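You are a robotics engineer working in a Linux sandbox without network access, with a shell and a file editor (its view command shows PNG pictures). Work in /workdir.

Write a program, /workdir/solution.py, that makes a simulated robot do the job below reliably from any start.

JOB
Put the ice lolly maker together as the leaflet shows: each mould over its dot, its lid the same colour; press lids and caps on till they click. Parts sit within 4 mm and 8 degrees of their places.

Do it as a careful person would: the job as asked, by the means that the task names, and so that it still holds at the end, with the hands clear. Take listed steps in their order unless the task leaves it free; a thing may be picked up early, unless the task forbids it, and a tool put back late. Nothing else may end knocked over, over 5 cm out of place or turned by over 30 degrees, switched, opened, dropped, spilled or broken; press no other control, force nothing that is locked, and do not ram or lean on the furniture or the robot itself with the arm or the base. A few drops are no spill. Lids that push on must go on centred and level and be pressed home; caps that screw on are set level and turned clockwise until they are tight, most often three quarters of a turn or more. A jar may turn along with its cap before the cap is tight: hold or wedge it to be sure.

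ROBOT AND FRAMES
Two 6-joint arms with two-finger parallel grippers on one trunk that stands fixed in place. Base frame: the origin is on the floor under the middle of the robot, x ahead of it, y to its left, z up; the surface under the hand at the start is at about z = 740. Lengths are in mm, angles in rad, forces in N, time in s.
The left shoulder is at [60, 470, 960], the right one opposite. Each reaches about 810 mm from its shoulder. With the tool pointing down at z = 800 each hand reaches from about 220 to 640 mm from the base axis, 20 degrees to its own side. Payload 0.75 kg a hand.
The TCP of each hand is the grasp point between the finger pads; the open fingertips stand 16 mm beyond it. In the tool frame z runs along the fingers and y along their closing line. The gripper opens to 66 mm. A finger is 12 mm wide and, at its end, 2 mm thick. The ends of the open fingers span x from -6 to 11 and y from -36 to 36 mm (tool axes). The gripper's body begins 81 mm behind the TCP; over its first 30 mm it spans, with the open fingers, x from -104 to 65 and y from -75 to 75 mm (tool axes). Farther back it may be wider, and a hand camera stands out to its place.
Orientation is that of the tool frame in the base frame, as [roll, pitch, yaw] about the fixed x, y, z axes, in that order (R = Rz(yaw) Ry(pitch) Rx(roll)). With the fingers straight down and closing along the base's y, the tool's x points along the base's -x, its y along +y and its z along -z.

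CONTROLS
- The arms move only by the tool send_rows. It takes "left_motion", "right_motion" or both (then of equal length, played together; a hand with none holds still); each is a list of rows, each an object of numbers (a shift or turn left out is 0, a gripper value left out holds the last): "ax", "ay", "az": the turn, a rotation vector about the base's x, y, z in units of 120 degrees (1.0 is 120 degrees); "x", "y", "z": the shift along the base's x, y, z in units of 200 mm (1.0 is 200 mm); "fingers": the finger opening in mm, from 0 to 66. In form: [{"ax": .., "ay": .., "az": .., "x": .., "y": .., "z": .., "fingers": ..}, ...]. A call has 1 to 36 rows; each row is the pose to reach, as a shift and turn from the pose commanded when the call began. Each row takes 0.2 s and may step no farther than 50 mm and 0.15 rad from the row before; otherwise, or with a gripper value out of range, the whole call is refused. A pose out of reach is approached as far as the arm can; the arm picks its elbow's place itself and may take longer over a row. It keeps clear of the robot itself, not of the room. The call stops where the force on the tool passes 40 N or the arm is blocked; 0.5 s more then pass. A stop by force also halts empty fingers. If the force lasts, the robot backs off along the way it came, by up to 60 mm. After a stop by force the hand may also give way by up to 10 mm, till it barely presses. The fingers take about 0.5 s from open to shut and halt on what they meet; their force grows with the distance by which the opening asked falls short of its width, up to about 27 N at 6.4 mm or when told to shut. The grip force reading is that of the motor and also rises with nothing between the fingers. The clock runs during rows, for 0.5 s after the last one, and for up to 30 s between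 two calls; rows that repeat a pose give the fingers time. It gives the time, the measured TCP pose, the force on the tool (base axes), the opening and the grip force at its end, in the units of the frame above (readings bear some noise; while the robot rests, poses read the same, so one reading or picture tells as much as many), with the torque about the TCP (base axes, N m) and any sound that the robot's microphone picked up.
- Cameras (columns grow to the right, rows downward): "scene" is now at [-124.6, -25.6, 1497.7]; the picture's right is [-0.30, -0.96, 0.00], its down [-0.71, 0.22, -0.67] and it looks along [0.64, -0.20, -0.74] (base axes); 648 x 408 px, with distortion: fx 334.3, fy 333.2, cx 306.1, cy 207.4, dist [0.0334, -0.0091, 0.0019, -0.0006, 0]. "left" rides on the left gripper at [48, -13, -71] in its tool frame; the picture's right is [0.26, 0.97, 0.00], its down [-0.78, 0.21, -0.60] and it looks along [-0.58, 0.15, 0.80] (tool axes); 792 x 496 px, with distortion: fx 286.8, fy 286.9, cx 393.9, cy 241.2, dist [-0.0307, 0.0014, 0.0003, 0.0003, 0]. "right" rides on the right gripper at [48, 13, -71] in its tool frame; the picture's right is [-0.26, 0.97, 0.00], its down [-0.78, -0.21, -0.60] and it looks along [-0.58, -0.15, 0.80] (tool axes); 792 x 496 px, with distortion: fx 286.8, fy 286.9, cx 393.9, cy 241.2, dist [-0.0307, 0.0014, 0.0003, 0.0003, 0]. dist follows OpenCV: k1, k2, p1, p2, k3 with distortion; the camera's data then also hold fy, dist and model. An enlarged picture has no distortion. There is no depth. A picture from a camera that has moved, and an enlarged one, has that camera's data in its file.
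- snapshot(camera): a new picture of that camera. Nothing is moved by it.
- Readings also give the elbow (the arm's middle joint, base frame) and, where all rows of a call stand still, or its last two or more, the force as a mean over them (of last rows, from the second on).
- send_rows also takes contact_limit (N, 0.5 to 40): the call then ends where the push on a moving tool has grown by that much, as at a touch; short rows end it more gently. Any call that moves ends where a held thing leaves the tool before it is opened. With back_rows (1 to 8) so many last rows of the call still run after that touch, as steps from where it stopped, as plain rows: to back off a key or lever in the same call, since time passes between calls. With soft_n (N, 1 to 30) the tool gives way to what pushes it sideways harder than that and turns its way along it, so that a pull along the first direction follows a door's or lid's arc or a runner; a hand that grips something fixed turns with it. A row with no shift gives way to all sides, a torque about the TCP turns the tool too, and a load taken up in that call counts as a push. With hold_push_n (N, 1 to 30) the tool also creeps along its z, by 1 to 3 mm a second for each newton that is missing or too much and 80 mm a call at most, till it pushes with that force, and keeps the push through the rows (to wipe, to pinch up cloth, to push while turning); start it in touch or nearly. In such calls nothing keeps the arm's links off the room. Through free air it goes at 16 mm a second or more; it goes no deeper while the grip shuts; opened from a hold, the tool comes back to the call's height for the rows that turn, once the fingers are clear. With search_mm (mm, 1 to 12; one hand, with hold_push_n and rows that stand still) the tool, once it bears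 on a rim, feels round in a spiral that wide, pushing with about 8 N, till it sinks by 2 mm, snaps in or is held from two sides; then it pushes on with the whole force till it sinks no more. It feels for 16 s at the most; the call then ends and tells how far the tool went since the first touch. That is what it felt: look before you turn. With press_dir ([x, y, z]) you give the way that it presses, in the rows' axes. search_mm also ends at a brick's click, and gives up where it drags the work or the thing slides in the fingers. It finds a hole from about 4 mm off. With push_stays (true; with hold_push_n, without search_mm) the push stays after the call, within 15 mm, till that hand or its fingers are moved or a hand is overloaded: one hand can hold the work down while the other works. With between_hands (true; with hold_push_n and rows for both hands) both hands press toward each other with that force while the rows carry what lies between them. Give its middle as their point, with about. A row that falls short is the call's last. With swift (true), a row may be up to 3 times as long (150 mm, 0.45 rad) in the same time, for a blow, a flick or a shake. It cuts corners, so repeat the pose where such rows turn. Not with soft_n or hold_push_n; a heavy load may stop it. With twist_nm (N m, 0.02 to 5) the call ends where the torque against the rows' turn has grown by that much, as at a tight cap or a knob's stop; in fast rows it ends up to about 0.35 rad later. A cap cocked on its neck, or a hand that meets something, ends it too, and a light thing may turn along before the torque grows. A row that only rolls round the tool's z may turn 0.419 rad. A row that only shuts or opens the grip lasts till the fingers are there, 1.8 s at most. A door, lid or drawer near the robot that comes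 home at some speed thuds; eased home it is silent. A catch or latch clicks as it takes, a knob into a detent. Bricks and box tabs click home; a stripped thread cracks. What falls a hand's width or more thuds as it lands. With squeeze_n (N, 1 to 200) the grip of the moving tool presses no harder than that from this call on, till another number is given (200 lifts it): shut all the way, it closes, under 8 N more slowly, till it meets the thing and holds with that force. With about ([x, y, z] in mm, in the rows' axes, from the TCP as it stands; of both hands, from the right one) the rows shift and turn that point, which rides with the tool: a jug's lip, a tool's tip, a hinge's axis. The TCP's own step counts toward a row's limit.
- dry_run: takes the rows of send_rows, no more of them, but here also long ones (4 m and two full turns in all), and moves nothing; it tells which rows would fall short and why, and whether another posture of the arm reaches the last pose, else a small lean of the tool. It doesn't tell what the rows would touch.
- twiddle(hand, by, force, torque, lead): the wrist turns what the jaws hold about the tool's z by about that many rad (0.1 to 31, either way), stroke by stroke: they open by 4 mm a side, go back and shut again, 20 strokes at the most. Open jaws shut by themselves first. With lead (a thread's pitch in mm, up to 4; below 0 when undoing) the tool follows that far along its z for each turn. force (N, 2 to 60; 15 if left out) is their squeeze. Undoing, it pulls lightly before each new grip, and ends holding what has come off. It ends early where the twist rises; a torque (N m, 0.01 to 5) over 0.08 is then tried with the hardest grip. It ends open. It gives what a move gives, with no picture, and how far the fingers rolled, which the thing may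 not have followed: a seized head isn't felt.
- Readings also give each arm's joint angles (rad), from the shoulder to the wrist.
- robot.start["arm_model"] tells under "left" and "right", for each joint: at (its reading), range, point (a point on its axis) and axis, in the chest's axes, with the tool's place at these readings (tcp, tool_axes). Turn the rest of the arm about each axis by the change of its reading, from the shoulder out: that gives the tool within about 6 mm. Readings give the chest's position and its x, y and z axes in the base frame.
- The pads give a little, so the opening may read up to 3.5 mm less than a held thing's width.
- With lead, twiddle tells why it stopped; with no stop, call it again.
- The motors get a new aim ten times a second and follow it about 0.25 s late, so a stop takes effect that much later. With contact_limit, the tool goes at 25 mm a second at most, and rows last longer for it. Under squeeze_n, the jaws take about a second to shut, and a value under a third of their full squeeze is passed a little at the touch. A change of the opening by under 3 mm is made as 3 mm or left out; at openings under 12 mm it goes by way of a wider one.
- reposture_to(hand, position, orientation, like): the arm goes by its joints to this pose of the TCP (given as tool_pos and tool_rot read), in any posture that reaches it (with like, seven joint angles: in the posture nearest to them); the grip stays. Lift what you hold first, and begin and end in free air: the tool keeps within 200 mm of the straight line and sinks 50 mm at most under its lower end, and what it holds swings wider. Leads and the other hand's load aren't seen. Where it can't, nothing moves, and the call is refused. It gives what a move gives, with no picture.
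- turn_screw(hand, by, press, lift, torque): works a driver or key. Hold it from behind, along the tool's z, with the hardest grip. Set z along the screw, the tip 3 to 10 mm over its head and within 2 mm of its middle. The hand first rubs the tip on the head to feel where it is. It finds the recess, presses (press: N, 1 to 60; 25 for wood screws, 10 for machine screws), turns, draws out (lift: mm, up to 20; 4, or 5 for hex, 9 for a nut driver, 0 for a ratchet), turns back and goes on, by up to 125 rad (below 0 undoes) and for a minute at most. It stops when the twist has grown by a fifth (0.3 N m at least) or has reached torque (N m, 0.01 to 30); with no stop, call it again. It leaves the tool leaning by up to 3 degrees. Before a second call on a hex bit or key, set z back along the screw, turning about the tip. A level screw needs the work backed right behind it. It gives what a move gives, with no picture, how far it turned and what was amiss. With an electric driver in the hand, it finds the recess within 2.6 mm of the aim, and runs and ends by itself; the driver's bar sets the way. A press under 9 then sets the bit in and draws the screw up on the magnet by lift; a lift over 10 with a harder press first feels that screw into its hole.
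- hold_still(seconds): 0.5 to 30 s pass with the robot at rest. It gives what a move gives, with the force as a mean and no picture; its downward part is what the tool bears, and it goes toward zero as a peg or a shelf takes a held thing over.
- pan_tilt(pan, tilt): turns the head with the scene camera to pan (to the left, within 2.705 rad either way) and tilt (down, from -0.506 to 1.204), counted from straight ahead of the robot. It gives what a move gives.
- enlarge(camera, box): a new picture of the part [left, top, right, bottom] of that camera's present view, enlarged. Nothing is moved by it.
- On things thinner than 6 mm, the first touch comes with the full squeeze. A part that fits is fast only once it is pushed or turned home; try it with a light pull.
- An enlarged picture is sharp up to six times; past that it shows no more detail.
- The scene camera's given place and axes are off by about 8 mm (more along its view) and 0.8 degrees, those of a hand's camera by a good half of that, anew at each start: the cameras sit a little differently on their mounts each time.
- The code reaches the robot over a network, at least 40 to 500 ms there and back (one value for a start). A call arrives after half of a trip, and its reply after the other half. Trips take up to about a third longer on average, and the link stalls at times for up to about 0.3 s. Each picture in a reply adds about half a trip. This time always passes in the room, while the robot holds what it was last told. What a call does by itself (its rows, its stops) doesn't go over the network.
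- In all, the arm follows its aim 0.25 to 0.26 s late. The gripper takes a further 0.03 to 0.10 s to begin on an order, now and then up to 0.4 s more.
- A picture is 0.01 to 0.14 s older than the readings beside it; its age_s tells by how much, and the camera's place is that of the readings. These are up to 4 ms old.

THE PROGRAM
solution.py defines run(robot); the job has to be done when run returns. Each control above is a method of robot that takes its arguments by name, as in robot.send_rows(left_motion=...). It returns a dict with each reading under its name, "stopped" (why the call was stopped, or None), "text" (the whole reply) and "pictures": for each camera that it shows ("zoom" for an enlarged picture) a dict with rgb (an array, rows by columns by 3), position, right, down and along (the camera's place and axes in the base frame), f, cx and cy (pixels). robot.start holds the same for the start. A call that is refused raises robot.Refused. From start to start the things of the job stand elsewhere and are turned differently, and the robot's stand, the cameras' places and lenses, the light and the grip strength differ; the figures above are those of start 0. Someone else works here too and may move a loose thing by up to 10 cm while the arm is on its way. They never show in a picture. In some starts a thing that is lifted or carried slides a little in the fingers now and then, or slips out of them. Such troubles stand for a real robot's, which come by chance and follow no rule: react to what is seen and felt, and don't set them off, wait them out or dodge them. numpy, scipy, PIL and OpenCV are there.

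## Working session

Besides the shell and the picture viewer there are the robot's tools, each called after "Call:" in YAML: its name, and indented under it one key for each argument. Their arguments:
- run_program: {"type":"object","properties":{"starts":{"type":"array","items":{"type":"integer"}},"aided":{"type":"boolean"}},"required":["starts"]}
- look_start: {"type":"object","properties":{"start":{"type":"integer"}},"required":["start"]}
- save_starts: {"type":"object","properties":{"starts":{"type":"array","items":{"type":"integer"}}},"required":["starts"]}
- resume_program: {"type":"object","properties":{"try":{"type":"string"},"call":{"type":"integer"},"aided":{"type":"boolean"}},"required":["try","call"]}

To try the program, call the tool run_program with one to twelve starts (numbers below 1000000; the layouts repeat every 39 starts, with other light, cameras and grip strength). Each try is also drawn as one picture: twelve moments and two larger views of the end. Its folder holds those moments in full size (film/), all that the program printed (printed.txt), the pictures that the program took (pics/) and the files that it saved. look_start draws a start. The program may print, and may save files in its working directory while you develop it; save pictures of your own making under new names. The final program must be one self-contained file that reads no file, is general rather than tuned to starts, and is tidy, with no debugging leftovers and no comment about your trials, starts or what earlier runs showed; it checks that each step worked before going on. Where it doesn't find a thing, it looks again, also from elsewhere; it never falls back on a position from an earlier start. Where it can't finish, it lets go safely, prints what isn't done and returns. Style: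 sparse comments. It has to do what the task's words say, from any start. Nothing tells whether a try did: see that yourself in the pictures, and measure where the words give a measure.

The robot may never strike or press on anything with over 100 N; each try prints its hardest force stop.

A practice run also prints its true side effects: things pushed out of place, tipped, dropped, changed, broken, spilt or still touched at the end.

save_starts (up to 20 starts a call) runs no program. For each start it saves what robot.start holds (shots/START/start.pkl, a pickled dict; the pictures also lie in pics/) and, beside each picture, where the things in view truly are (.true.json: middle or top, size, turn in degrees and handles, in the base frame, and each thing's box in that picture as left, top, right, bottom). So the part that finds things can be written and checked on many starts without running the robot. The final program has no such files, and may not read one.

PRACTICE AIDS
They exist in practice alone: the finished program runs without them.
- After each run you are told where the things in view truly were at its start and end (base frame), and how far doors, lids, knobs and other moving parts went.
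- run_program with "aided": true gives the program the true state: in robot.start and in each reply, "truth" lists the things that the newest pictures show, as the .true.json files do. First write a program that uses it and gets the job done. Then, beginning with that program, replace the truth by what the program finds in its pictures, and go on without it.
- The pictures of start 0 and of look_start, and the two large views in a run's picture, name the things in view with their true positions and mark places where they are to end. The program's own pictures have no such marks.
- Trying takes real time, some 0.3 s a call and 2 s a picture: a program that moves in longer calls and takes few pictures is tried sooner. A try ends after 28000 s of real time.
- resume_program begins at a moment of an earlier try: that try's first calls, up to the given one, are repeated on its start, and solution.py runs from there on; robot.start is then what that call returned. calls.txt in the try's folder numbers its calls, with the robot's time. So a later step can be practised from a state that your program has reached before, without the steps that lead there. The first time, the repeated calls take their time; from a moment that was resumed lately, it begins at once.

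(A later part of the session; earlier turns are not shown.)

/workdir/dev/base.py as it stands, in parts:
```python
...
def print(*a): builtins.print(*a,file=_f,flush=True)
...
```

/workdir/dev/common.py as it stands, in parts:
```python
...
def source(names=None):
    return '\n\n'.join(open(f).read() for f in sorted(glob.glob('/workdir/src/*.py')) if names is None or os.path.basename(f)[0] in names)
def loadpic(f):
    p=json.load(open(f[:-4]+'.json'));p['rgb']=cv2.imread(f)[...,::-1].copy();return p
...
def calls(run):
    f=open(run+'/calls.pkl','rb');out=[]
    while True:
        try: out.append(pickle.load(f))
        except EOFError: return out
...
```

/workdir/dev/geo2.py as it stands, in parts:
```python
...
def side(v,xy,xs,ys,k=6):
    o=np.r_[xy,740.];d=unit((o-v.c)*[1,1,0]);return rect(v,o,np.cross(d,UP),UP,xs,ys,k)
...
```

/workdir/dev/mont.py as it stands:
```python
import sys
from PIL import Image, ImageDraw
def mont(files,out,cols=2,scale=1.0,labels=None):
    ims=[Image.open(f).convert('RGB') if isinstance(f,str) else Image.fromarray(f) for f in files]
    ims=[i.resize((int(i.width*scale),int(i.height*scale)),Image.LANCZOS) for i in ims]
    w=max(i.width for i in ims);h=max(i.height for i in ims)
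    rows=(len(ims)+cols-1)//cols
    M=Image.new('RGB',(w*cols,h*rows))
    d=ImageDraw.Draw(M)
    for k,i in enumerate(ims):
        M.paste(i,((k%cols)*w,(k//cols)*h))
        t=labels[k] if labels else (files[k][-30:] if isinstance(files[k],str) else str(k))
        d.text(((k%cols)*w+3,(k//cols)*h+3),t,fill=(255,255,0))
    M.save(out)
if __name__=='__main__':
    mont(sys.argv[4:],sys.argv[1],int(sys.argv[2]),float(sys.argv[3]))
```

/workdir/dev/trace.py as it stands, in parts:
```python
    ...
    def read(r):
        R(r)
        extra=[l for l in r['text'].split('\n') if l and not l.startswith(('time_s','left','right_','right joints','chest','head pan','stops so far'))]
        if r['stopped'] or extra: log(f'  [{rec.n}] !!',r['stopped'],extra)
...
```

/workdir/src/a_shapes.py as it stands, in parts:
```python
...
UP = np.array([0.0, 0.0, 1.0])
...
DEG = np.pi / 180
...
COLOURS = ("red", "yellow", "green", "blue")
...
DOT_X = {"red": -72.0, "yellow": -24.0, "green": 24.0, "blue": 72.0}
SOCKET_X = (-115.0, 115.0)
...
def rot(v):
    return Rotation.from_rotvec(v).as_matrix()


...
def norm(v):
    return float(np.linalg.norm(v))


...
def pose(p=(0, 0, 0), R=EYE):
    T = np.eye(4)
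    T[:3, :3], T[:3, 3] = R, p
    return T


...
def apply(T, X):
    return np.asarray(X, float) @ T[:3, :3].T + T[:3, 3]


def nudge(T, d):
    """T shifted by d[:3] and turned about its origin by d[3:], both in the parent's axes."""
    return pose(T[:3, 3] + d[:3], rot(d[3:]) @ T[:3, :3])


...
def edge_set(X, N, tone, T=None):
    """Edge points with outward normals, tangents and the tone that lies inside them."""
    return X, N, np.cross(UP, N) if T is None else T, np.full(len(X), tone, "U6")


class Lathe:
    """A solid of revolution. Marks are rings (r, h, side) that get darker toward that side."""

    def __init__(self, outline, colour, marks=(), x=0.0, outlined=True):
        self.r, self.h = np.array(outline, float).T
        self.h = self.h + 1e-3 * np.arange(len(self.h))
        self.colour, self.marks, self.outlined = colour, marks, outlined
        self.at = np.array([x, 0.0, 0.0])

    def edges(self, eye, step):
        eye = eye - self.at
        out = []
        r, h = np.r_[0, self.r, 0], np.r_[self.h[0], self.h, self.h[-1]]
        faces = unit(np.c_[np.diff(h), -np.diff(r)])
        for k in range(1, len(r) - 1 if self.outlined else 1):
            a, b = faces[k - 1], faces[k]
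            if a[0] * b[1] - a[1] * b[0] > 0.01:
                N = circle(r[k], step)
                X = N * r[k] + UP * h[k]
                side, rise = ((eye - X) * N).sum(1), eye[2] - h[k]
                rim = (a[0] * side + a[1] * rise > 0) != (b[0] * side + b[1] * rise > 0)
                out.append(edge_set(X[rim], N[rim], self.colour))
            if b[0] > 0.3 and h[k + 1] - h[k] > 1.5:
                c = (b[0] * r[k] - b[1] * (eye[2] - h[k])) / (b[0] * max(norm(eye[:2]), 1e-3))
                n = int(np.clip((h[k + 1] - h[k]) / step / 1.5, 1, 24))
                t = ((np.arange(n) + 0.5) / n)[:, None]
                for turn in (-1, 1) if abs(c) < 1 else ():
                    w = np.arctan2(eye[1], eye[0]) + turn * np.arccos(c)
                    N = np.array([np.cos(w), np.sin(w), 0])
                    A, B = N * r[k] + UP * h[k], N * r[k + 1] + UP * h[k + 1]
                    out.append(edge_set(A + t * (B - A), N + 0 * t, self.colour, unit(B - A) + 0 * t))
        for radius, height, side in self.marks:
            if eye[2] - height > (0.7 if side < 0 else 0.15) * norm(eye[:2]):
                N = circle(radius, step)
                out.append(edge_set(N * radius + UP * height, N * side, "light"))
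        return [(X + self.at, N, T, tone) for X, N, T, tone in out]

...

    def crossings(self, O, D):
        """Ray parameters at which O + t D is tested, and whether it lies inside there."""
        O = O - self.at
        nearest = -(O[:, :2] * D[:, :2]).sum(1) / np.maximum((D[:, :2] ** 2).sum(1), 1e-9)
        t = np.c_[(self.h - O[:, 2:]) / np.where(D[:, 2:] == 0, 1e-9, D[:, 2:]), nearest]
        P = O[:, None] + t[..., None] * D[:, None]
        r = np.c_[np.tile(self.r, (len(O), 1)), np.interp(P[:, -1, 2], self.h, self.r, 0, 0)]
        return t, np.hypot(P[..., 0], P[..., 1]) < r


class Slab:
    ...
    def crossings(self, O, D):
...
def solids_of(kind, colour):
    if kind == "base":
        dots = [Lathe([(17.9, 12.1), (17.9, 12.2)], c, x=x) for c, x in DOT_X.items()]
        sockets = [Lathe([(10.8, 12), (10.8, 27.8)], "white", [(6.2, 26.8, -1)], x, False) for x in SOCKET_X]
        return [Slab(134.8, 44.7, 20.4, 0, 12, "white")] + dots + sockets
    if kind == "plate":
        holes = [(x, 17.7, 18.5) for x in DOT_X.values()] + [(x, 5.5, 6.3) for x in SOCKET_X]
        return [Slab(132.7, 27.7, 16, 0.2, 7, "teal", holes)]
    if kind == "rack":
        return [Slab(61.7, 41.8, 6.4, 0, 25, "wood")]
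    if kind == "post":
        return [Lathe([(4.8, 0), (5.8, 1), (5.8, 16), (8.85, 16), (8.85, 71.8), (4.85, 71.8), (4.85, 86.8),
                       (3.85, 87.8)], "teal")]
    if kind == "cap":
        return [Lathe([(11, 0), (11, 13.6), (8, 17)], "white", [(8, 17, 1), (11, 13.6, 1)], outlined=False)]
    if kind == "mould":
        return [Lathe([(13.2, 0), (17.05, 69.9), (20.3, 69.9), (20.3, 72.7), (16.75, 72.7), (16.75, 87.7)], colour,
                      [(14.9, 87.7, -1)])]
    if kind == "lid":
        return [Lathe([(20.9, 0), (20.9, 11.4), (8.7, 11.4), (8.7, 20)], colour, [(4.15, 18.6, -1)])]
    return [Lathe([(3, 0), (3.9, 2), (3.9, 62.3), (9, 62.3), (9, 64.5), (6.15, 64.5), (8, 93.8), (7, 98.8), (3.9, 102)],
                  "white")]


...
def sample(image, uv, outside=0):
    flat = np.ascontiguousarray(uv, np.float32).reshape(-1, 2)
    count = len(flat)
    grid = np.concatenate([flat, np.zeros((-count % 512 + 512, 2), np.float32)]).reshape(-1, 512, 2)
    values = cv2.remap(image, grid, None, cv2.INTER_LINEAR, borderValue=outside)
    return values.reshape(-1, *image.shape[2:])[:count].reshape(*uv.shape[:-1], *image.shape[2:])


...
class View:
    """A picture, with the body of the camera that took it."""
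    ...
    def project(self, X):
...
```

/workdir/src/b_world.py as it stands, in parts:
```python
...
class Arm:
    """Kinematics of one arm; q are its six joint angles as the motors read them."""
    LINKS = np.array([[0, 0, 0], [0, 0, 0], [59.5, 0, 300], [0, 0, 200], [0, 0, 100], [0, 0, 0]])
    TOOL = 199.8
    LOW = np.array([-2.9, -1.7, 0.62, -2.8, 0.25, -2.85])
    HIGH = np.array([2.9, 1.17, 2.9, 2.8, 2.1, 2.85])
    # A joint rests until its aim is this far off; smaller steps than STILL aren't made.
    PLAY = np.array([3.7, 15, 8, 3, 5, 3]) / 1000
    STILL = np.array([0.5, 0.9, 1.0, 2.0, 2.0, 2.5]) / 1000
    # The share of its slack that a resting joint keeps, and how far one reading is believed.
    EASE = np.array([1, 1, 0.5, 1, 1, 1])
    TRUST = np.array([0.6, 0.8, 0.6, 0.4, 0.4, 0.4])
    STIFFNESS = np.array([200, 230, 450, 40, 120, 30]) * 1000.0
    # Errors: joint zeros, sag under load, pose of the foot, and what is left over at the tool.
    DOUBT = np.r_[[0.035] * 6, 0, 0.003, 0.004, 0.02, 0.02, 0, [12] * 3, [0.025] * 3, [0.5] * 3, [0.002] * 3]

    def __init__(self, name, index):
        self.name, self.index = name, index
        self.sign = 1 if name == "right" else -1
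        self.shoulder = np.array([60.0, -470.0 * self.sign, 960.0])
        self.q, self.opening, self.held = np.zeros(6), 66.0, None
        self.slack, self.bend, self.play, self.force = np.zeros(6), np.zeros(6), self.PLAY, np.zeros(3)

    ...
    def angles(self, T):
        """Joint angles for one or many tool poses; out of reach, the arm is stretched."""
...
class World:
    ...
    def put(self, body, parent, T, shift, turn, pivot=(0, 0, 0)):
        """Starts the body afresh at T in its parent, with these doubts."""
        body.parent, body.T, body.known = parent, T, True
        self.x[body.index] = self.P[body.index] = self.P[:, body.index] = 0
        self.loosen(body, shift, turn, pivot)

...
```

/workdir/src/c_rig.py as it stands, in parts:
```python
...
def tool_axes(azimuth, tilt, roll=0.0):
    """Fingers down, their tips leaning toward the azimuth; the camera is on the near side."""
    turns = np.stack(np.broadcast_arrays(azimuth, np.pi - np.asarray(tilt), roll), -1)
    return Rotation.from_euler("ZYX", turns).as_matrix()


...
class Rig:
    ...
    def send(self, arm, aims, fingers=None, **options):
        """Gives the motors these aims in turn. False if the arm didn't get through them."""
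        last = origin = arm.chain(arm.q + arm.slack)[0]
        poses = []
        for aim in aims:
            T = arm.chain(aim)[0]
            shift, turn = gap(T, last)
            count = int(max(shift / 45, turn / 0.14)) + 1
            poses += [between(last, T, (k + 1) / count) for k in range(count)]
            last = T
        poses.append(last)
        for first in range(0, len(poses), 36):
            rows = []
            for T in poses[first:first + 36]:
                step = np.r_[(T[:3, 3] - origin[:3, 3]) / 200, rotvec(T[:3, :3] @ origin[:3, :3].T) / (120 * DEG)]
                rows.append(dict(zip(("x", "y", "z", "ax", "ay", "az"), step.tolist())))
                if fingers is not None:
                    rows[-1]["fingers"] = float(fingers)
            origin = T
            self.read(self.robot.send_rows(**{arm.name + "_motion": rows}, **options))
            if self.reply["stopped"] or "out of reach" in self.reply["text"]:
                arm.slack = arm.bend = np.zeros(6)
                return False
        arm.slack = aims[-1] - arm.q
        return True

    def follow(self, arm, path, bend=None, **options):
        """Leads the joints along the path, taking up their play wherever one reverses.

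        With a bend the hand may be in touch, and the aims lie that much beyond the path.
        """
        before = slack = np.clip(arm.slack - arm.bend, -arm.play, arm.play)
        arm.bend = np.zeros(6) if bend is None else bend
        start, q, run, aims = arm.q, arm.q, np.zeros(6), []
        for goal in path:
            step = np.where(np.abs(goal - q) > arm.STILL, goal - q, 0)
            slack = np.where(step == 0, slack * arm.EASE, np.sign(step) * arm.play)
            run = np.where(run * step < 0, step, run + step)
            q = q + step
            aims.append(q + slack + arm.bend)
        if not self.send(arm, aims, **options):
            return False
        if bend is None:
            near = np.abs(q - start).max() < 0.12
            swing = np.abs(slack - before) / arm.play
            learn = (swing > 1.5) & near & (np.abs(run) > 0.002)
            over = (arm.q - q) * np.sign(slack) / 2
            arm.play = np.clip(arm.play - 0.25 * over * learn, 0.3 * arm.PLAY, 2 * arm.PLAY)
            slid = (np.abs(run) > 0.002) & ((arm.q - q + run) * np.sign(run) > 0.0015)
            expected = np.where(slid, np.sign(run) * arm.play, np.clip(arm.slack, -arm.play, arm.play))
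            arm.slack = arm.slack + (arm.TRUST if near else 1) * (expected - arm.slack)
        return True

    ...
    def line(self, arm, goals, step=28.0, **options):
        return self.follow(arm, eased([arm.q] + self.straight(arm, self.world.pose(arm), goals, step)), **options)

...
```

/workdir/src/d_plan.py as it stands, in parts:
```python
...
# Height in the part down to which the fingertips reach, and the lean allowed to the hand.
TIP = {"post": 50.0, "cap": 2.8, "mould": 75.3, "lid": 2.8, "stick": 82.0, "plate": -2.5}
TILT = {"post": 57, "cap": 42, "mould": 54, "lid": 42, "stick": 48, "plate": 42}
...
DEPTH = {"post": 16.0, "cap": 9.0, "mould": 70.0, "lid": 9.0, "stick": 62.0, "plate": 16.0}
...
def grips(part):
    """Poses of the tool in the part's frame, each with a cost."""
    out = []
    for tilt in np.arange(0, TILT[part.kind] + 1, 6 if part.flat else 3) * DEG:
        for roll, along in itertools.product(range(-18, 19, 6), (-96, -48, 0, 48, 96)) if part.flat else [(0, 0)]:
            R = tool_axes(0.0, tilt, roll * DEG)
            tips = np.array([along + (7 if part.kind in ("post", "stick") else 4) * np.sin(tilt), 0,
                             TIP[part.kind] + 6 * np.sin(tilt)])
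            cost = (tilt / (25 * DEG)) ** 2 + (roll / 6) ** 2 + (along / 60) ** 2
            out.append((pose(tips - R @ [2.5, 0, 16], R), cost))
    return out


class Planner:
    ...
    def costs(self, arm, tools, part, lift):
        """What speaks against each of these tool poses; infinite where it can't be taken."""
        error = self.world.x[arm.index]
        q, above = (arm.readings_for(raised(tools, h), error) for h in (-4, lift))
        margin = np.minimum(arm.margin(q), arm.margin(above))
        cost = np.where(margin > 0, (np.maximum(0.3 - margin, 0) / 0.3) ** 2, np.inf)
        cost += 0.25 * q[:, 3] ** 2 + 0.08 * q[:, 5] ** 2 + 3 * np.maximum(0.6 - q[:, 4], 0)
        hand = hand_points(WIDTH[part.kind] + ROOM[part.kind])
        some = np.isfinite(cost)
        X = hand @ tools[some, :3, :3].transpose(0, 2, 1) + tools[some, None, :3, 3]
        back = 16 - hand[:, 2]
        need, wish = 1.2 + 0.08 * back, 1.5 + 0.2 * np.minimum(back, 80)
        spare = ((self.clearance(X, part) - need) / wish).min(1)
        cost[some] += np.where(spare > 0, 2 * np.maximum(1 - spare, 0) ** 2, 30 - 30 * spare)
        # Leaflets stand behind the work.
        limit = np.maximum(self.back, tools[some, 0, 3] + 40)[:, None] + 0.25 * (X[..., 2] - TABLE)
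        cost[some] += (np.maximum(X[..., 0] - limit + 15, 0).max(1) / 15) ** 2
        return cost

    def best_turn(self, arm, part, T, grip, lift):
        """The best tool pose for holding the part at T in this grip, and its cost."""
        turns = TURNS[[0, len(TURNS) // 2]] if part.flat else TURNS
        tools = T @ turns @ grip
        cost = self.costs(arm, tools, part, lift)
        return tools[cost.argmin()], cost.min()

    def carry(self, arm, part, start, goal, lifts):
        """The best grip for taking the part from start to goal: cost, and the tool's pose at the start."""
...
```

View /workdir/runs/011_start0/ov/0424.jpg

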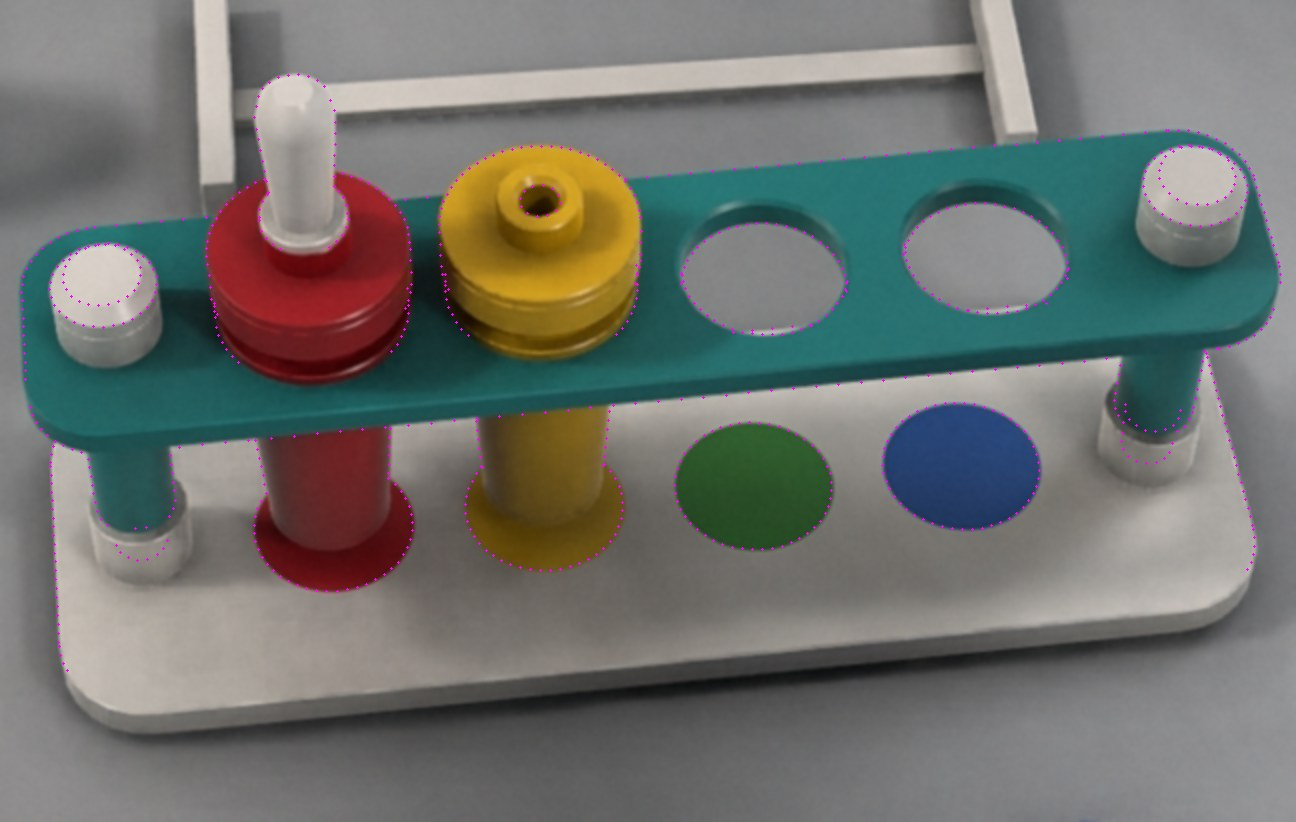

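```bash
cd /workdir && python3 - <<'E'
import cv2,numpy as np
ims=[]
for n in (136,143,149,193,173,309,318,404):
    im=cv2.imread(f'runs/011_start0/ov/{n:04d}.jpg')
    if im is None: print(n);continue
    im=im[20:720,480:1180].copy();cv2.putText(im,str(n),(5,30),0,1,(0,255,0),2);ims.append(cv2.resize(im,None,fx=.56,fy=.56,interpolation=cv2.INTER_AREA))
while len(ims)<8: ims.append(0*ims[0])
cv2.imwrite('v/m.png',np.vstack([np.hstack(ims[:4]),np.hstack(ims[4:])]))
E
```

```text
(no output)
```

View /workdir/v/m.png

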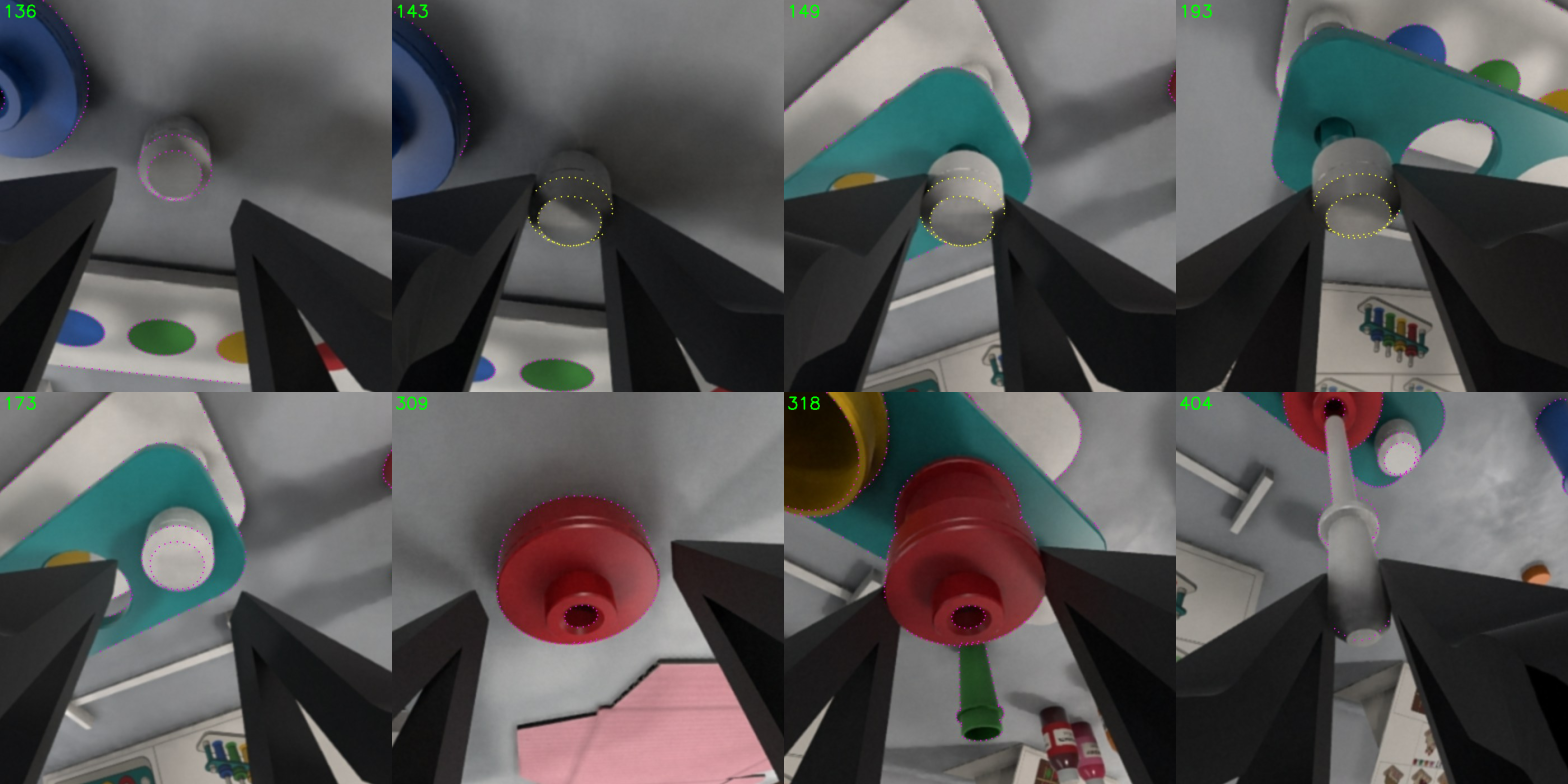

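```bash
cd /workdir && python3 - <<'E'
p='src/a_shapes.py';s=open(p).read()
s=s.replace('''    """A solid of revolution. Marks are rings (r, h, side) that get darker toward that side."""

    def __init__(self, outline, colour, marks=(), x=0.0, outlined=True):''','''    """A solid of revolution. Marks are rings (r, h, side) that get darker toward that side.

    From farther than `clear` only its marks stand out.
    """

    def __init__(self, outline, colour, marks=(), x=0.0, clear=np.inf):''')
s=s.replace("self.colour, self.marks, self.outlined = colour, marks, outlined","self.colour, self.marks, self.clear = colour, marks, clear")
s=s.replace("""        out = []
        r, h = np.r_[0""","""        out, near = [], norm(eye) < self.clear
        r, h = np.r_[0""")
s=s.replace("len(r) - 1 if self.outlined else 1","len(r) - 1 if near else 1")
s=s.replace("""                out.append(edge_set(N * radius + UP * height, N * side, "light"))""","""                out.append(edge_set(N * radius + UP * height, N * side, "white" if near and side > 0 else "light"))""")
s=s.replace("[(6.2, 26.8, -1)], x, False)","[(6.2, 26.8, -1)], x, 0)").replace("outlined=False)","clear=260)")
s=s.replace('''    def crossings(self, O, D):
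        """Ray parameters at which O + t D is tested, and whether it lies inside there."""''','''    def crossings(self, O, D):
        """Ray parameters at which O + t D is tested, and whether it lies inside there."""''')
s=s.replace('''        t = np.c_[(self.h - O[:, 2:]) / np.where(D[:, 2:] == 0, 1e-9, D[:, 2:]), nearest]
        P = O[:, None] + t[..., None] * D[:, None]
        r = np.c_[np.tile(self.r, (len(O), 1)), np.interp(P[:, -1, 2], self.h, self.r, 0, 0)]''','''        t = np.c_[(self.h - O[:, 2:]) / np.where(D[:, 2:] == 0, 1e-9, D[:, 2:]), nearest,
                  1 - 2.5 / np.linalg.norm(D, axis=1)]
        P = O[:, None] + t[..., None] * D[:, None]
        r = np.c_[np.tile(self.r, (len(O), 1)), np.interp(P[:, -2:, 2], self.h, self.r, 0, 0)]''')
open(p,'w').write(s)
E
cat > dev/t_plan.py <<'E'
from common import *
import time
exec(source('abcd'))
def azt(T):
    if T is None: return '-'
    z=T[:3,2];y=T[:3,1];return f'{np.arccos(np.clip(-z[2],-1,1))/DEG:.0f}'
def load(n):
    f=glob.glob(f'/workdir/shots/{n}/pics/*scene*.true.json')[0];t=json.load(open(f));t=t if isinstance(t,list) else t['things'];w=World();return w,t
if __name__=='__main__':
    w,t=load(0);print(t[0]);print(sorted(os.listdir('/workdir/shots')))
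E
python3 dev/t_plan.py; sed -n '/^plate/,/opening/p' runs/011_start0/log.txt | cut -c1-120; python3 - <<'E'
import sys;sys.path.insert(0,'/workdir/dev')
from common import *
C=calls('/workdir/runs/011_start0')
for n in range(97,105):
    _,nm,k,r=C[n]
    if nm=='send_rows': m=k['left_motion'][-1];print(n,len(k['left_motion']),np.array([m[a]*200 for a in 'xyz']).round(1),r['left_tool_pos'],r['left_ft_force'])
E
```

```text
{'name': 'lolly stand base', 'centre': [404.0, -16.0, 754.0], 'size': [270.0, 90.0, 28.0], 'yaw': -83.0, 'tilt': 0, 'foot_top_z': [740.0, 768.0], 'box': [186, 233, 292, 292]}
['0', '1', '10', '11', '12', '13', '14', '15', '16', '17', '18', '19', '2', '3', '4', '5', '6', '7', '8', '9']
plate left [2.2, 3.2] az-85 tilt18 t None
  [96] look left plate=0.93 d[ 0.9 -0.1  3.4] lean0.1 | sst:0.4
  [98] look left plate=0.94 d[-0.5  0.3  0.2] lean0.1 | sst:0.3
  [100] settle False 2 [ 0.22  2.77 -4.45] 0.6deg
  [103] settle False 3 [ 2.12 -2.39  6.73] 1.7deg
  [104] look left plate=0.96 d[-0.2  0.2 -0.3] lean0.1 | sst:0.6
  [106] look left plate=0.94 d[0.2 0.5 0.2] lean0.1 | 
  opening 55.3 grip 27.3
97 4 [ 6.2 -4.   8.5] [534.5, 34.7, 792.0] [23.3, -17.8, -5.8]
99 2 [ -3.3   8.5 -24.1] [533.6, 38.1, 789.1] [4.7, -3.8, 2.3]
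100 2 [ 0.3 -3.9 -3.4] [533.8, 37.6, 782.0] [-17.6, 13.3, 4.3]
101 2 [-0.6 -1.8 -7.9] [535.1, 34.9, 775.6] [7.9, -4.8, 2.7]
102 2 [-2.7  1.3 -1.1] [530.6, 37.8, 768.2] [4.1, -4.7, -1.6]
103 2 [ 9.1 -6.  25.8] [535.7, 33.2, 781.8] [17.3, -13.2, -4.7]
```

```bash
cd /workdir && cat > dev/play.py <<'E'
from common import *
exec(source('abc'))
def toolpose(s,a): return pose(s[a+'_tool_pos'],Rotation.from_euler('xyz',s[a+'_tool_rot']).as_matrix())
def series(run,a):
    C=calls(run);arm=Arm(a,slice(0,24));T=toolpose(C[0][3],a);T[:3,:3]=tool_axes(0,0);out=[];q0=arm.angles(toolpose(C[0][3],a));seg=0
    for n,name,k,r in C[1:]:
        rows=k.get(a+'_motion')
        if not rows: continue
        x=rows[-1];T=nudge(T,np.r_[[x[c]*200 for c in'xyz'],[x[c]*120*DEG for c in('ax','ay','az')]])
        q=arm.angles(toolpose(r,a))
        if r['stopped']: T=toolpose(r,a);seg+=1;q0=q;continue
        out.append((n,seg,arm.angles(T),q,q-q0,arm.load(q),len(rows),r[a+'_ft_force'][2],r['time_s'],r[a+'_ft_force']));q0=q
    return out
if __name__=='__main__':
  for a in('left','right'):
    S=series(sys.argv[1],a)
    for j in range(6):
        R=[s for s in S if s[6]<=3 and .002<abs(s[4][j])<.06 and s[7]<5.5]
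        segs=sorted({s[1] for s in R});e=np.array([s[2][j]-s[3][j] for s in R])*1e3;d=np.sign([s[4][j] for s in R]);L=np.array([s[5][j] for s in R]);dq=np.array([s[4][j] for s in R])*1e3
        X=np.c_[d,dq/10,L-L.mean(),d*(abs(L)-abs(L).mean()),np.array([[s[1]==g for g in segs] for s in R])]
        c=np.linalg.lstsq(X,e,rcond=1e-3)[0];print(a,'J',j+1,len(R),'n+',(d>0).sum(),'play,lag/10,sag,fric*load,offsets',c.round(1),'res',(e-X@c).std().round(1),'load',L.mean().round(1),L.std().round(1))
E
python3 dev/play.py runs/011_start0; python3 - <<'E'
import sys;sys.path.insert(0,'/workdir/dev')
from play import *
S=series('/workdir/runs/011_start0','left')
for s in S:
    if 95<=s[0]<=118 or 274<s[0]<283: print(s[0],s[6],'dq',(s[4]*1e3).round()[[1,2,4]],'e',((s[2]-s[3])*1e3).round()[[1,2,4]],s[9])
E
```

```text
left J 1 13 n+ 6 play,lag/10,sag,fric*load,offsets [ 2.9 -3.4 -0.   0.   0.8  3. ] res 1.3 load 0.0 0.0
left J 2 40 n+ 31 play,lag/10,sag,fric*load,offsets [ 6.   2.9 -3.9 -2.7 -9.6 -6.9] res 6.5 load 8.7 0.7
left J 3 48 n+ 43 play,lag/10,sag,fric*load,offsets [  1.2  -3.   69.8 -50.    5.8  10.6] res 4.5 load 3.9 0.1
left J 4 19 n+ 11 play,lag/10,sag,fric*load,offsets [-0.4 -1.  -9.7 -8.4  1.4 -1.2] res 2.8 load -0.1 0.1
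left J 5 55 n+ 3 play,lag/10,sag,fric*load,offsets [  2.3   0.1  39.7  78.7 -14.2   2.8] res 5.2 load 0.2 0.1
left J 6 35 n+ 16 play,lag/10,sag,fric*load,offsets [  0.8  -2.5 244.1  62.8   1.2   2.3] res 3.2 load 0.0 0.0
right J 1 13 n+ 5 play,lag/10,sag,fric*load,offsets [ 5.1 -9.3  0.   0.   1.  -3.4 -2. ] res 2.7 load 0.0 0.0
right J 2 47 n+ 36 play,lag/10,sag,fric*load,offsets [ 14.2   0.4  -5.2   0.6 -16.2 -11.4  -4.1] res 8.1 load 8.6 1.2
right J 3 36 n+ 28 play,lag/10,sag,fric*load,offsets [ -1.8   2.4   9.3 -10.8  10.2   7.   10.6] res 6.4 load 3.9 0.5
right J 4 36 n+ 22 play,lag/10,sag,fric*load,offsets [  0.2  -0.1  42.5 -20.6  -3.7  -3.5   2.4] res 3.7 load 0.0 0.1
right J 5 55 n+ 10 play,lag/10,sag,fric*load,offsets [ -2.6   1.5  31.2  12.7 -23.6  -6.9 -13.3] res 7.8 load 0.3 0.2
right J 6 38 n+ 18 play,lag/10,sag,fric*load,offsets [-0.8 -0.2  0.   0.   8.8  1.  -4.4] res 5.7 load -0.0 0.0
95 2 dq [ 0.  3. -3.] e [-12.   8. -20.] [9.4, -6.9, 1.3]
97 4 dq [ -33.   98. -116.] e [-40.  14. -21.] [23.3, -17.8, -5.8]
99 2 dq [-1. 11.  3.] e [ -4.   7. -14.] [4.7, -3.8, 2.3]
100 2 dq [14. -6. -9.] e [-17.  23. -36.] [-17.6, 13.3, 4.3]
101 2 dq [  9.   7. -32.] e [-12.  17. -21.] [7.9, -4.8, 2.7]
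102 2 dq [ 0. 21. -2.] e [-13.  -1.  -8.] [4.1, -4.7, -1.6]
103 2 dq [-23.   8. -24.] e [-29.  -7.  -9.] [17.3, -13.2, -4.7]
105 3 dq [-1.  0. -0.] e [-27.  -7.  -9.] [21.9, -16.9, 0.3]
107 5 dq [-49.  -2.  57.] e [-35.  -8.  -7.] [-2.0, 2.6, -5.9]
108 22 dq [-491.  647. -204.] e [ -1.  13. -24.] [1.5, -1.6, 4.1]
111 4 dq [ 14.  34. -49.] e [ -1.   9. -24.] [1.7, -2.3, 2.9]
114 2 dq [  7.   1. -16.] e [ -0.   7. -19.] [0.1, -0.4, 3.4]
115 2 dq [ 0.  4. -2.] e [  1.   7. -17.] [2.0, -1.6, 3.0]
116 2 dq [ 2. -1. -4.] e [ -2.  12. -27.] [1.9, -1.9, 3.7]
117 2 dq [-0.  6. -7.] e [-31.   7. -19.] [9.5, -10.2, -5.1]
118 2 dq [-1.  1. -0.] e [-33.   9. -18.] [9.1, -10.5, -5.9]
277 4 dq [ -0.  52. -37.] e [-6.  8.  4.] [5.1, -5.6, 4.6]
280 2 dq [  5.  -1. -10.] e [-11.  12.  -5.] [-1.9, 2.0, 1.7]
281 2 dq [  3.   0. -10.] e [-6. 18. -4.] [-3.0, 2.5, 2.4]
282 2 dq [ 3.  1. -0.] e [-6. 19.  1.] [-0.6, 1.3, 2.0]
```

```bash
cd /workdir && python3 - <<'E'
p='src/b_world.py';s=open(p).read()
s=s.replace("PLAY = np.array([3.7, 15, 8, 3, 5, 3]) / 1000","PLAY = np.array([3.3, 13, 5.5, 2, 3, 2]) / 1000")
s=s.replace("TRUST = np.array([0.6, 0.8, 0.6, 0.4, 0.4, 0.4])","TRUST = np.array([0.6, 0.5, 0.4, 0.4, 0.4, 0.4])")
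s=s.replace("    STIFFNESS =","    SAG = np.array([0, 0.013, 0, 0, 0, 0])\n    STIFFNESS =")
s=s.replace("self.slack, self.bend, self.play, self.force = np.zeros(6), np.zeros(6)","self.slack, self.bend, self.play, self.force = self.SAG, np.zeros(6)")
open(p,'w').write(s)
p='src/c_rig.py';s=open(p).read()
s=s.replace("arm.slack = arm.bend = np.zeros(6)","arm.slack, arm.bend = arm.SAG, np.zeros(6)")
s=s.replace("arm.play - 0.25 * over * learn, 0.3 * arm.PLAY, 2 * arm.PLAY","arm.play - 0.12 * over * learn, 0.5 * arm.PLAY, 1.5 * arm.PLAY")
s=s.replace("(arm.TRUST if near else 1)","(arm.TRUST if near else 0.8)")
open(p,'w').write(s)
p='src/d_plan.py';s=open(p).read()
s=s.replace("cost += 0.25 * q[:, 3] ** 2 + 0.08 * q[:, 5] ** 2 + 3 * np.maximum(0.6 - q[:, 4], 0)",
"""cost += 0.25 * q[:, 3] ** 2 + 0.08 * q[:, 5] ** 2 + 3 * np.maximum(0.6 - q[:, 4], 0)
        cost += 5 * np.maximum(1.25 - q[:, 2], 0) ** 2""")
s=s.replace('"plate": -2.5}','"plate": -3.5}').replace("(tilt / (25 * DEG)) ** 2","(tilt / (28 * DEG)) ** 2")
open(p,'w').write(s)
E
cat >> dev/t_plan.py <<'E'
KIND={'lolly stand base':'base','mould plate':'plate','stand post':'post','lolly stick':'stick','post cap':'cap'}
def build(n):
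    w,t=load(n);used=set()
    for a in w.arms:a.q=np.array([0,.2,1.5,0,1.4,0])
    for th in t:
        nm=th['name'];kind=KIND.get(nm) or('lid' if 'mould lid' in nm else 'mould' if 'lolly mould' in nm else None)
        if not kind: continue
        p=next(p for p in w.parts if p.kind==kind and p not in used and(p.colour not in COLOURS or p.colour in nm));used.add(p)
        w.put(p,None,pose([*th['centre'][:2],p.rest],rot(UP*th['yaw']*DEG)),1,0)
    return w
if __name__=='__main__':
  for n in range(20):
    w=build(n);pl=Planner(w);pl.back=w.plate.T[0,3]+60;B=w.base.T;t0=time.time()
    out=f'{n} b{B[:2,3].round()} '
    def go(ps,T):
        ps=[p for p in ps if p.known and not p.fitted]
        if not ps: return ''
        c,tool,a,p=min([(*pl.carry(a,p,p.T,T,(35,DEPTH[p.kind]+12)),a,p) for a in w.arms for p in ps],key=lambda x:x[0])
        p.T=T;p.fitted=True;return f'{a.name[0]}{azt(tool)}/{c:.0f} '
    far=lambda xs,sgn:sorted(xs,key=lambda x:-sgn*apply(B,[x,0,0])[1])
    out+='P '+''.join(go(w.posts,B@pose([x,0,12])) for x in far(SOCKET_X,1))+'T '+go([w.plate],B@pose([0,0,84]))
    out+='C '+''.join(go(w.caps,B@pose([x,0,91])) for x in SOCKET_X)
    col={x:k for k,x in enumerate(DOT_X.values())}
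    out+='M '+''.join(go([w.moulds[col[x]]],B@pose([x,0,21])) for x in far(col,-1))
    out+='L '+''.join(go([w.lids[col[x]]],B@pose([x,0,100])) for x in far(col,1))
    for x,k in col.items(): w.put(w.lids[k],None,B@pose([x,0,100]),1,0)
    out+='S '+''.join(go(w.sticks,B@pose([x,0,58])) for x in far(col,1))
    print(out.replace('. ',' ').replace('.]',']'))
  print(time.time()-t0)
  A=np.array([[p.T[:2,3] for p in build(n).parts if p.known] for n in range(20)]).reshape(-1,2);print(A.min(0),A.max(0))
E
python3 dev/t_plan.py | tail -22
```

```text
0 b[404 -16] P r30/2 r0/0 T l30/3 C l3/0 r9/0 M l33/2 l21/1 l12/0 l3/0 L r21/1 r15/1 S r24/1 r15/1 r9/0 r3/0 
1 b[418 -51] P r27/2 r0/0 T r18/2 C l3/0 l42/5 M l39/3 l30/1 r12/0 l12/0 L r18/1 r12/1 S r21/1 r12/0 r6/0 r0/0 
2 b[471 -11] P r42/4 r0/0 T l31/8 C l9/0 r21/1 M r30/2 l27/1 l21/1 l15/0 L r36/3 r33/2 S r39/3 r27/1 r18/1 r9/0 
3 b[ 487 -124] P r24/1 r0/0 T r19/4 C r21/1 r0/0 M l-/inf l54/7 l48/7 r30/2 L r15/1 r24/1 S r21/1 r12/0 r6/0 r0/0 
4 b[415 -69] P r21/1 r0/0 T r12/1 C l6/0 r0/0 M l42/4 l33/2 l24/1 l21/1 L r15/1 r9/0 S r18/1 r9/0 r3/0 r0/0 
5 b[ 427 -113] P r15/1 r3/0 T r18/1 C r15/1 r21/43 M r27/2 l42/4 l33/2 r12/0 L r12/1 r18/1 S r12/0 r6/0 r0/0 r0/0 
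6 b[525 -70] P r36/3 r27/2 T r31/9 C l21/1 r42/37 M l-/inf r39/3 l39/3 l30/2 L l30/2 r21/1 S r33/2 r27/1 r21/1 r12/0 
7 b[477  16] P r45/6 r12/1 T l18/5 C l3/1 r24/1 M l33/2 l24/1 l18/1 l12/0 L r39/3 r30/2 S r42/4 r33/2 r24/1 r18/0 
8 b[471 -18] P r39/3 r3/0 T l19/5 C l6/0 r3/0 M l39/3 l30/2 l21/1 l33/2 L r30/2 r27/2 S r36/2 r27/1 r18/1 r12/0 
9 b[434  -1] P r36/3 r6/0 T r25/4 C l18/1 r9/0 M r18/0 l21/1 l12/0 l6/0 L r30/2 r21/1 S r33/2 r24/1 r15/0 r6/0 
10 b[404  39] P r39/4 r0/0 T r24/3 C l0/0 r3/0 M l18/1 l15/0 l3/0 l0/0 L r33/2 l24/1 S r39/3 r27/1 r18/1 r9/0 
11 b[418 -71] P r21/1 r12/0 T r12/1 C l12/0 l-/inf M r9/0 l33/2 l24/1 l15/0 L r15/1 r6/0 S r18/0 r9/0 r3/0 r6/0 
12 b[480 -27] P r39/4 r9/1 T r38/12 C l9/0 r0/0 M l42/4 l33/2 l27/1 l18/1 L r33/2 r21/1 S r36/2 r27/1 r18/1 r9/0 
13 b[476  35] P r54/8 r6/0 T r31/7 C l3/0 r6/0 M l30/2 l21/1 l12/1 l9/0 L l30/3 r33/2 S r48/5 r39/3 r27/1 r18/1 
14 b[474   0] P r39/4 r6/0 T r30/6 C r39/4 r9/0 M l36/3 r21/1 l18/1 l9/0 L r33/2 r27/2 S r39/3 r30/2 r21/1 r15/0 
15 b[428 -37] P r30/2 r0/0 T r18/2 C l3/0 r0/0 M l36/3 r12/0 l21/1 l9/0 L r24/1 r12/1 S r27/1 r18/1 r9/0 r3/0 
16 b[514 -49] P r36/3 r12/0 T r27/11 C r39/3 r33/35 M r48/5 l42/4 l33/2 l24/1 L r30/2 r24/2 S r36/2 r27/1 r21/1 r15/0 
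17 b[432 -54] P r27/2 r6/0 T r19/4 C l6/0 l-/inf M r30/2 l30/2 l21/1 l15/0 L l15/0 r15/1 S r24/1 r15/0 r6/0 r3/0 
18 b[451 -93] P r21/1 r0/0 T r22/10 C r0/0 l18/1 M l54/7 r21/1 r9/0 l24/1 L r0/0 r0/1 S r18/1 r12/0 r3/0 r0/0 
19 b[427 -44] P r27/2 r0/0 T r25/4 C r30/2 r18/3 M l39/3 l30/2 l18/1 l12/0 L r21/1 r12/1 S r24/1 r15/0 r9/0 r3/0 
2.7059948444366455
[ 250. -457.] [720. 333.]
```

```bash
cd /workdir && cat > dev/t_plan2.py <<'E'
from t_plan import *
spot=pose([300,0,740])
for n in range(20):
    w=build(n);pl=Planner(w);pl.back=w.plate.T[0,3]+60
    for p in w.caps+w.moulds+w.lids:
        if not p.known: continue
        r=[]
        for a in w.arms:
            b=min([(c+pl.best_turn(a,p,p.T,g,35)[1],k) for k,(g,c) in enumerate(grips(p))]);r.append((round(b[0],1),a.name[0],b[1]*3))
        if min(r)[0]>1.5: print(n,p.name,p.T[:2,3],min(r),'back',pl.back,'plate y',w.plate.T[1,3])
E
python3 dev/t_plan2.py | sed 's/np.float64//'; python3 - <<'E'
import cv2,glob,numpy as np
ims=[]
for n in (5,6,11,16,17,3):
    im=cv2.imread(glob.glob(f'/workdir/shots/{n}/pics/*scene.png')[0]);im=cv2.resize(im[70:330,60:460],None,fx=1.3,fy=1.3,interpolation=cv2.INTER_CUBIC);cv2.putText(im,str(n),(5,25),0,.8,(0,255,0),2);ims.append(im)
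cv2.imwrite('/workdir/v/m.png',np.vstack([np.hstack(ims[:3]),np.hstack(ims[3:])]))
E
```

```text
2 yellow lid [ 683. -206.] ((2.5), 'r', 33) back 663.0 plate y -8.0
3 yellow mould [684.  65.] ((5.7), 'l', 48) back 659.0 plate y -110.0
3 green mould [680. 196.] ((2.0), 'l', 33) back 659.0 plate y -110.0
8 red mould [691. 232.] ((1.9), 'l', 33) back 633.0 plate y 34.0
8 yellow lid [ 647. -194.] ((3.7), 'r', 21) back 633.0 plate y 34.0
11 cap [581. 197.] ((3.5), 'l', 21) back 597.0 plate y -94.0
16 cap [ 720. -259.] ((48.5), 'r', 33) back 700.0 plate y -55.0
17 cap [576. 115.] ((2.0), 'l', 24) back 614.0 plate y -50.0
```

View /workdir/v/m.png

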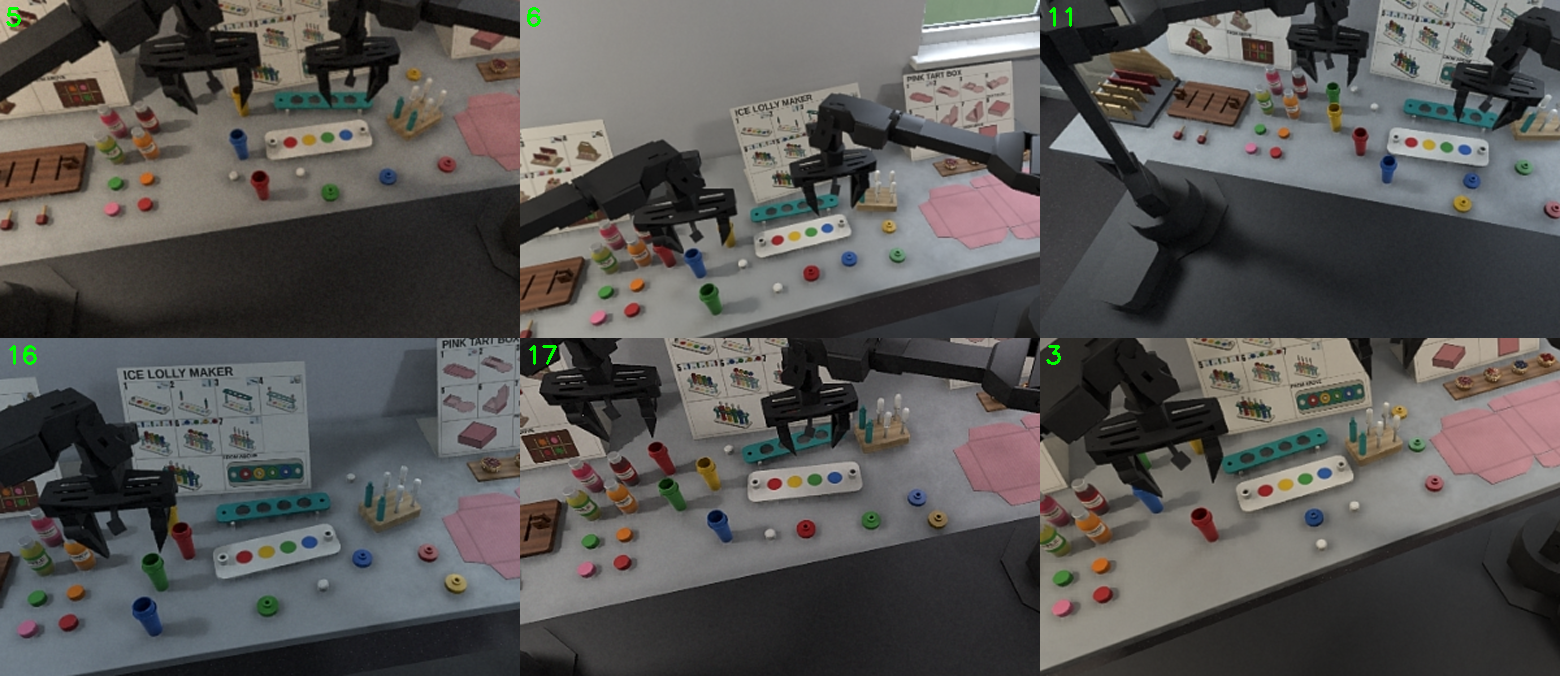

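```bash
cd /workdir && cat > dev/t_obs.py <<'E'
from t_plan import *
class Cam: parent=None
out=[]
for n in (0,3,5,8,11,12,16,17):
    p=loadpic(glob.glob(f'/workdir/shots/{n}/pics/*scene.png')[0]);v=View(p,Cam);w=build(n);px,py=w.plate.T[:2,3]
    # top view of the table plane, centred on the plate
    g=np.stack(np.meshgrid(np.arange(260,-260,-1.4),np.arange(200,-120,-1.4)),-1)[...,::-1]+[px,py]
    im=sample(np.clip(v.image*1.2,0,255),v.project(np.dstack([g,np.full(g.shape[:2],740.)]))).astype(np.uint8)[...,::-1].copy()
    for d in range(-200,201,50): cv2.line(im,(int((260-d)/1.4),0),(int((260-d)/1.4),999),(0,255,255) if d else (0,0,255),1)
    for d in (0,50,100): cv2.line(im,(0,int((200-d)/1.4)),(999,int((200-d)/1.4)),(0,255,255) if d else (0,0,255),1)
    cv2.putText(im,f'{n} dy{w.base.T[1,3]-py:.0f} dx{w.base.T[0,3]-px:.0f}',(5,220),0,.6,(0,255,0),2);out.append(im)
cv2.imwrite('/workdir/v/m.png',np.vstack([np.hstack(out[:4]),np.hstack(out[4:])]))
E
python3 dev/t_obs.py
```

```text
(no output)
```

View /workdir/v/m.png

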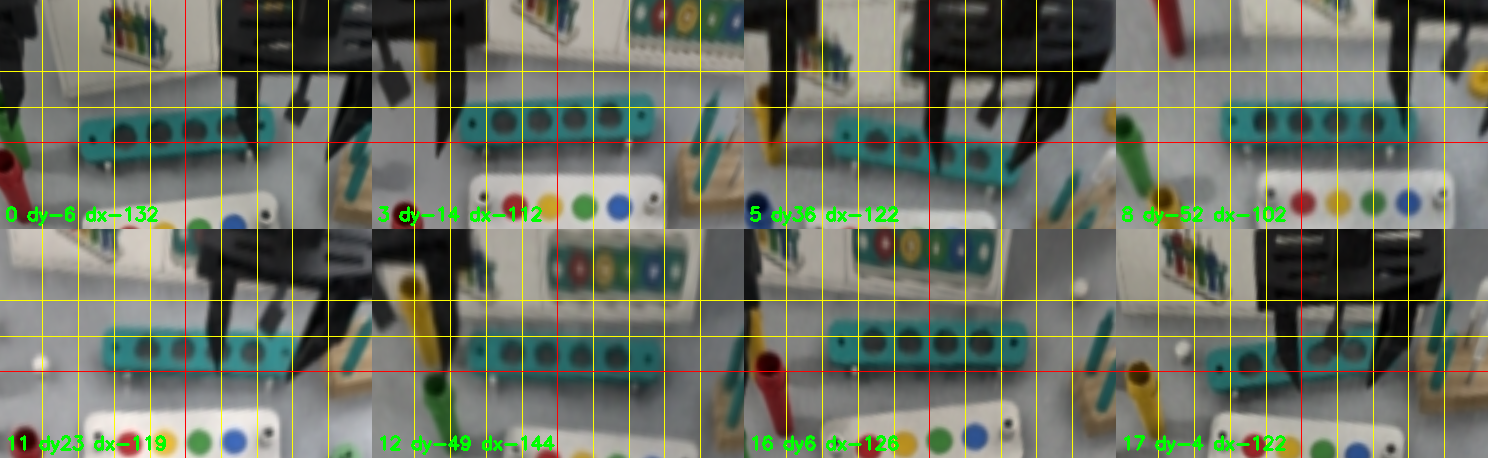

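```bash
cd /workdir && ls runs/011_start0/pics | head -16 | tr '\n' ' '; python3 - <<'E'
import cv2,glob,numpy as np
ims=[]
for r in ('011_start0','007_start3','007_start9'):
    f=sorted(f for f in glob.glob(f'/workdir/runs/{r}/pics/*scene.png') if '000_' not in f)[0];print(f)
    im=cv2.resize(cv2.imread(f)[30:270,130:430],None,fx=1.75,fy=1.75,interpolation=cv2.INTER_CUBIC);ims.append(im)
cv2.imwrite('/workdir/v/m.png',np.hstack(ims))
E
```

```text
000_left.json 000_left.png 000_right.json 000_right.png 000_scene.json 000_scene.png 005_scene.json 005_scene.png 006_zoom.json 006_zoom.png 007_zoom.json 007_zoom.png 008_zoom.json 008_zoom.png 009_zoom.json 009_zoom.png /workdir/runs/011_start0/pics/005_scene.png
/workdir/runs/007_start3/pics/006_scene.png
/workdir/runs/007_start9/pics/006_scene.png
```

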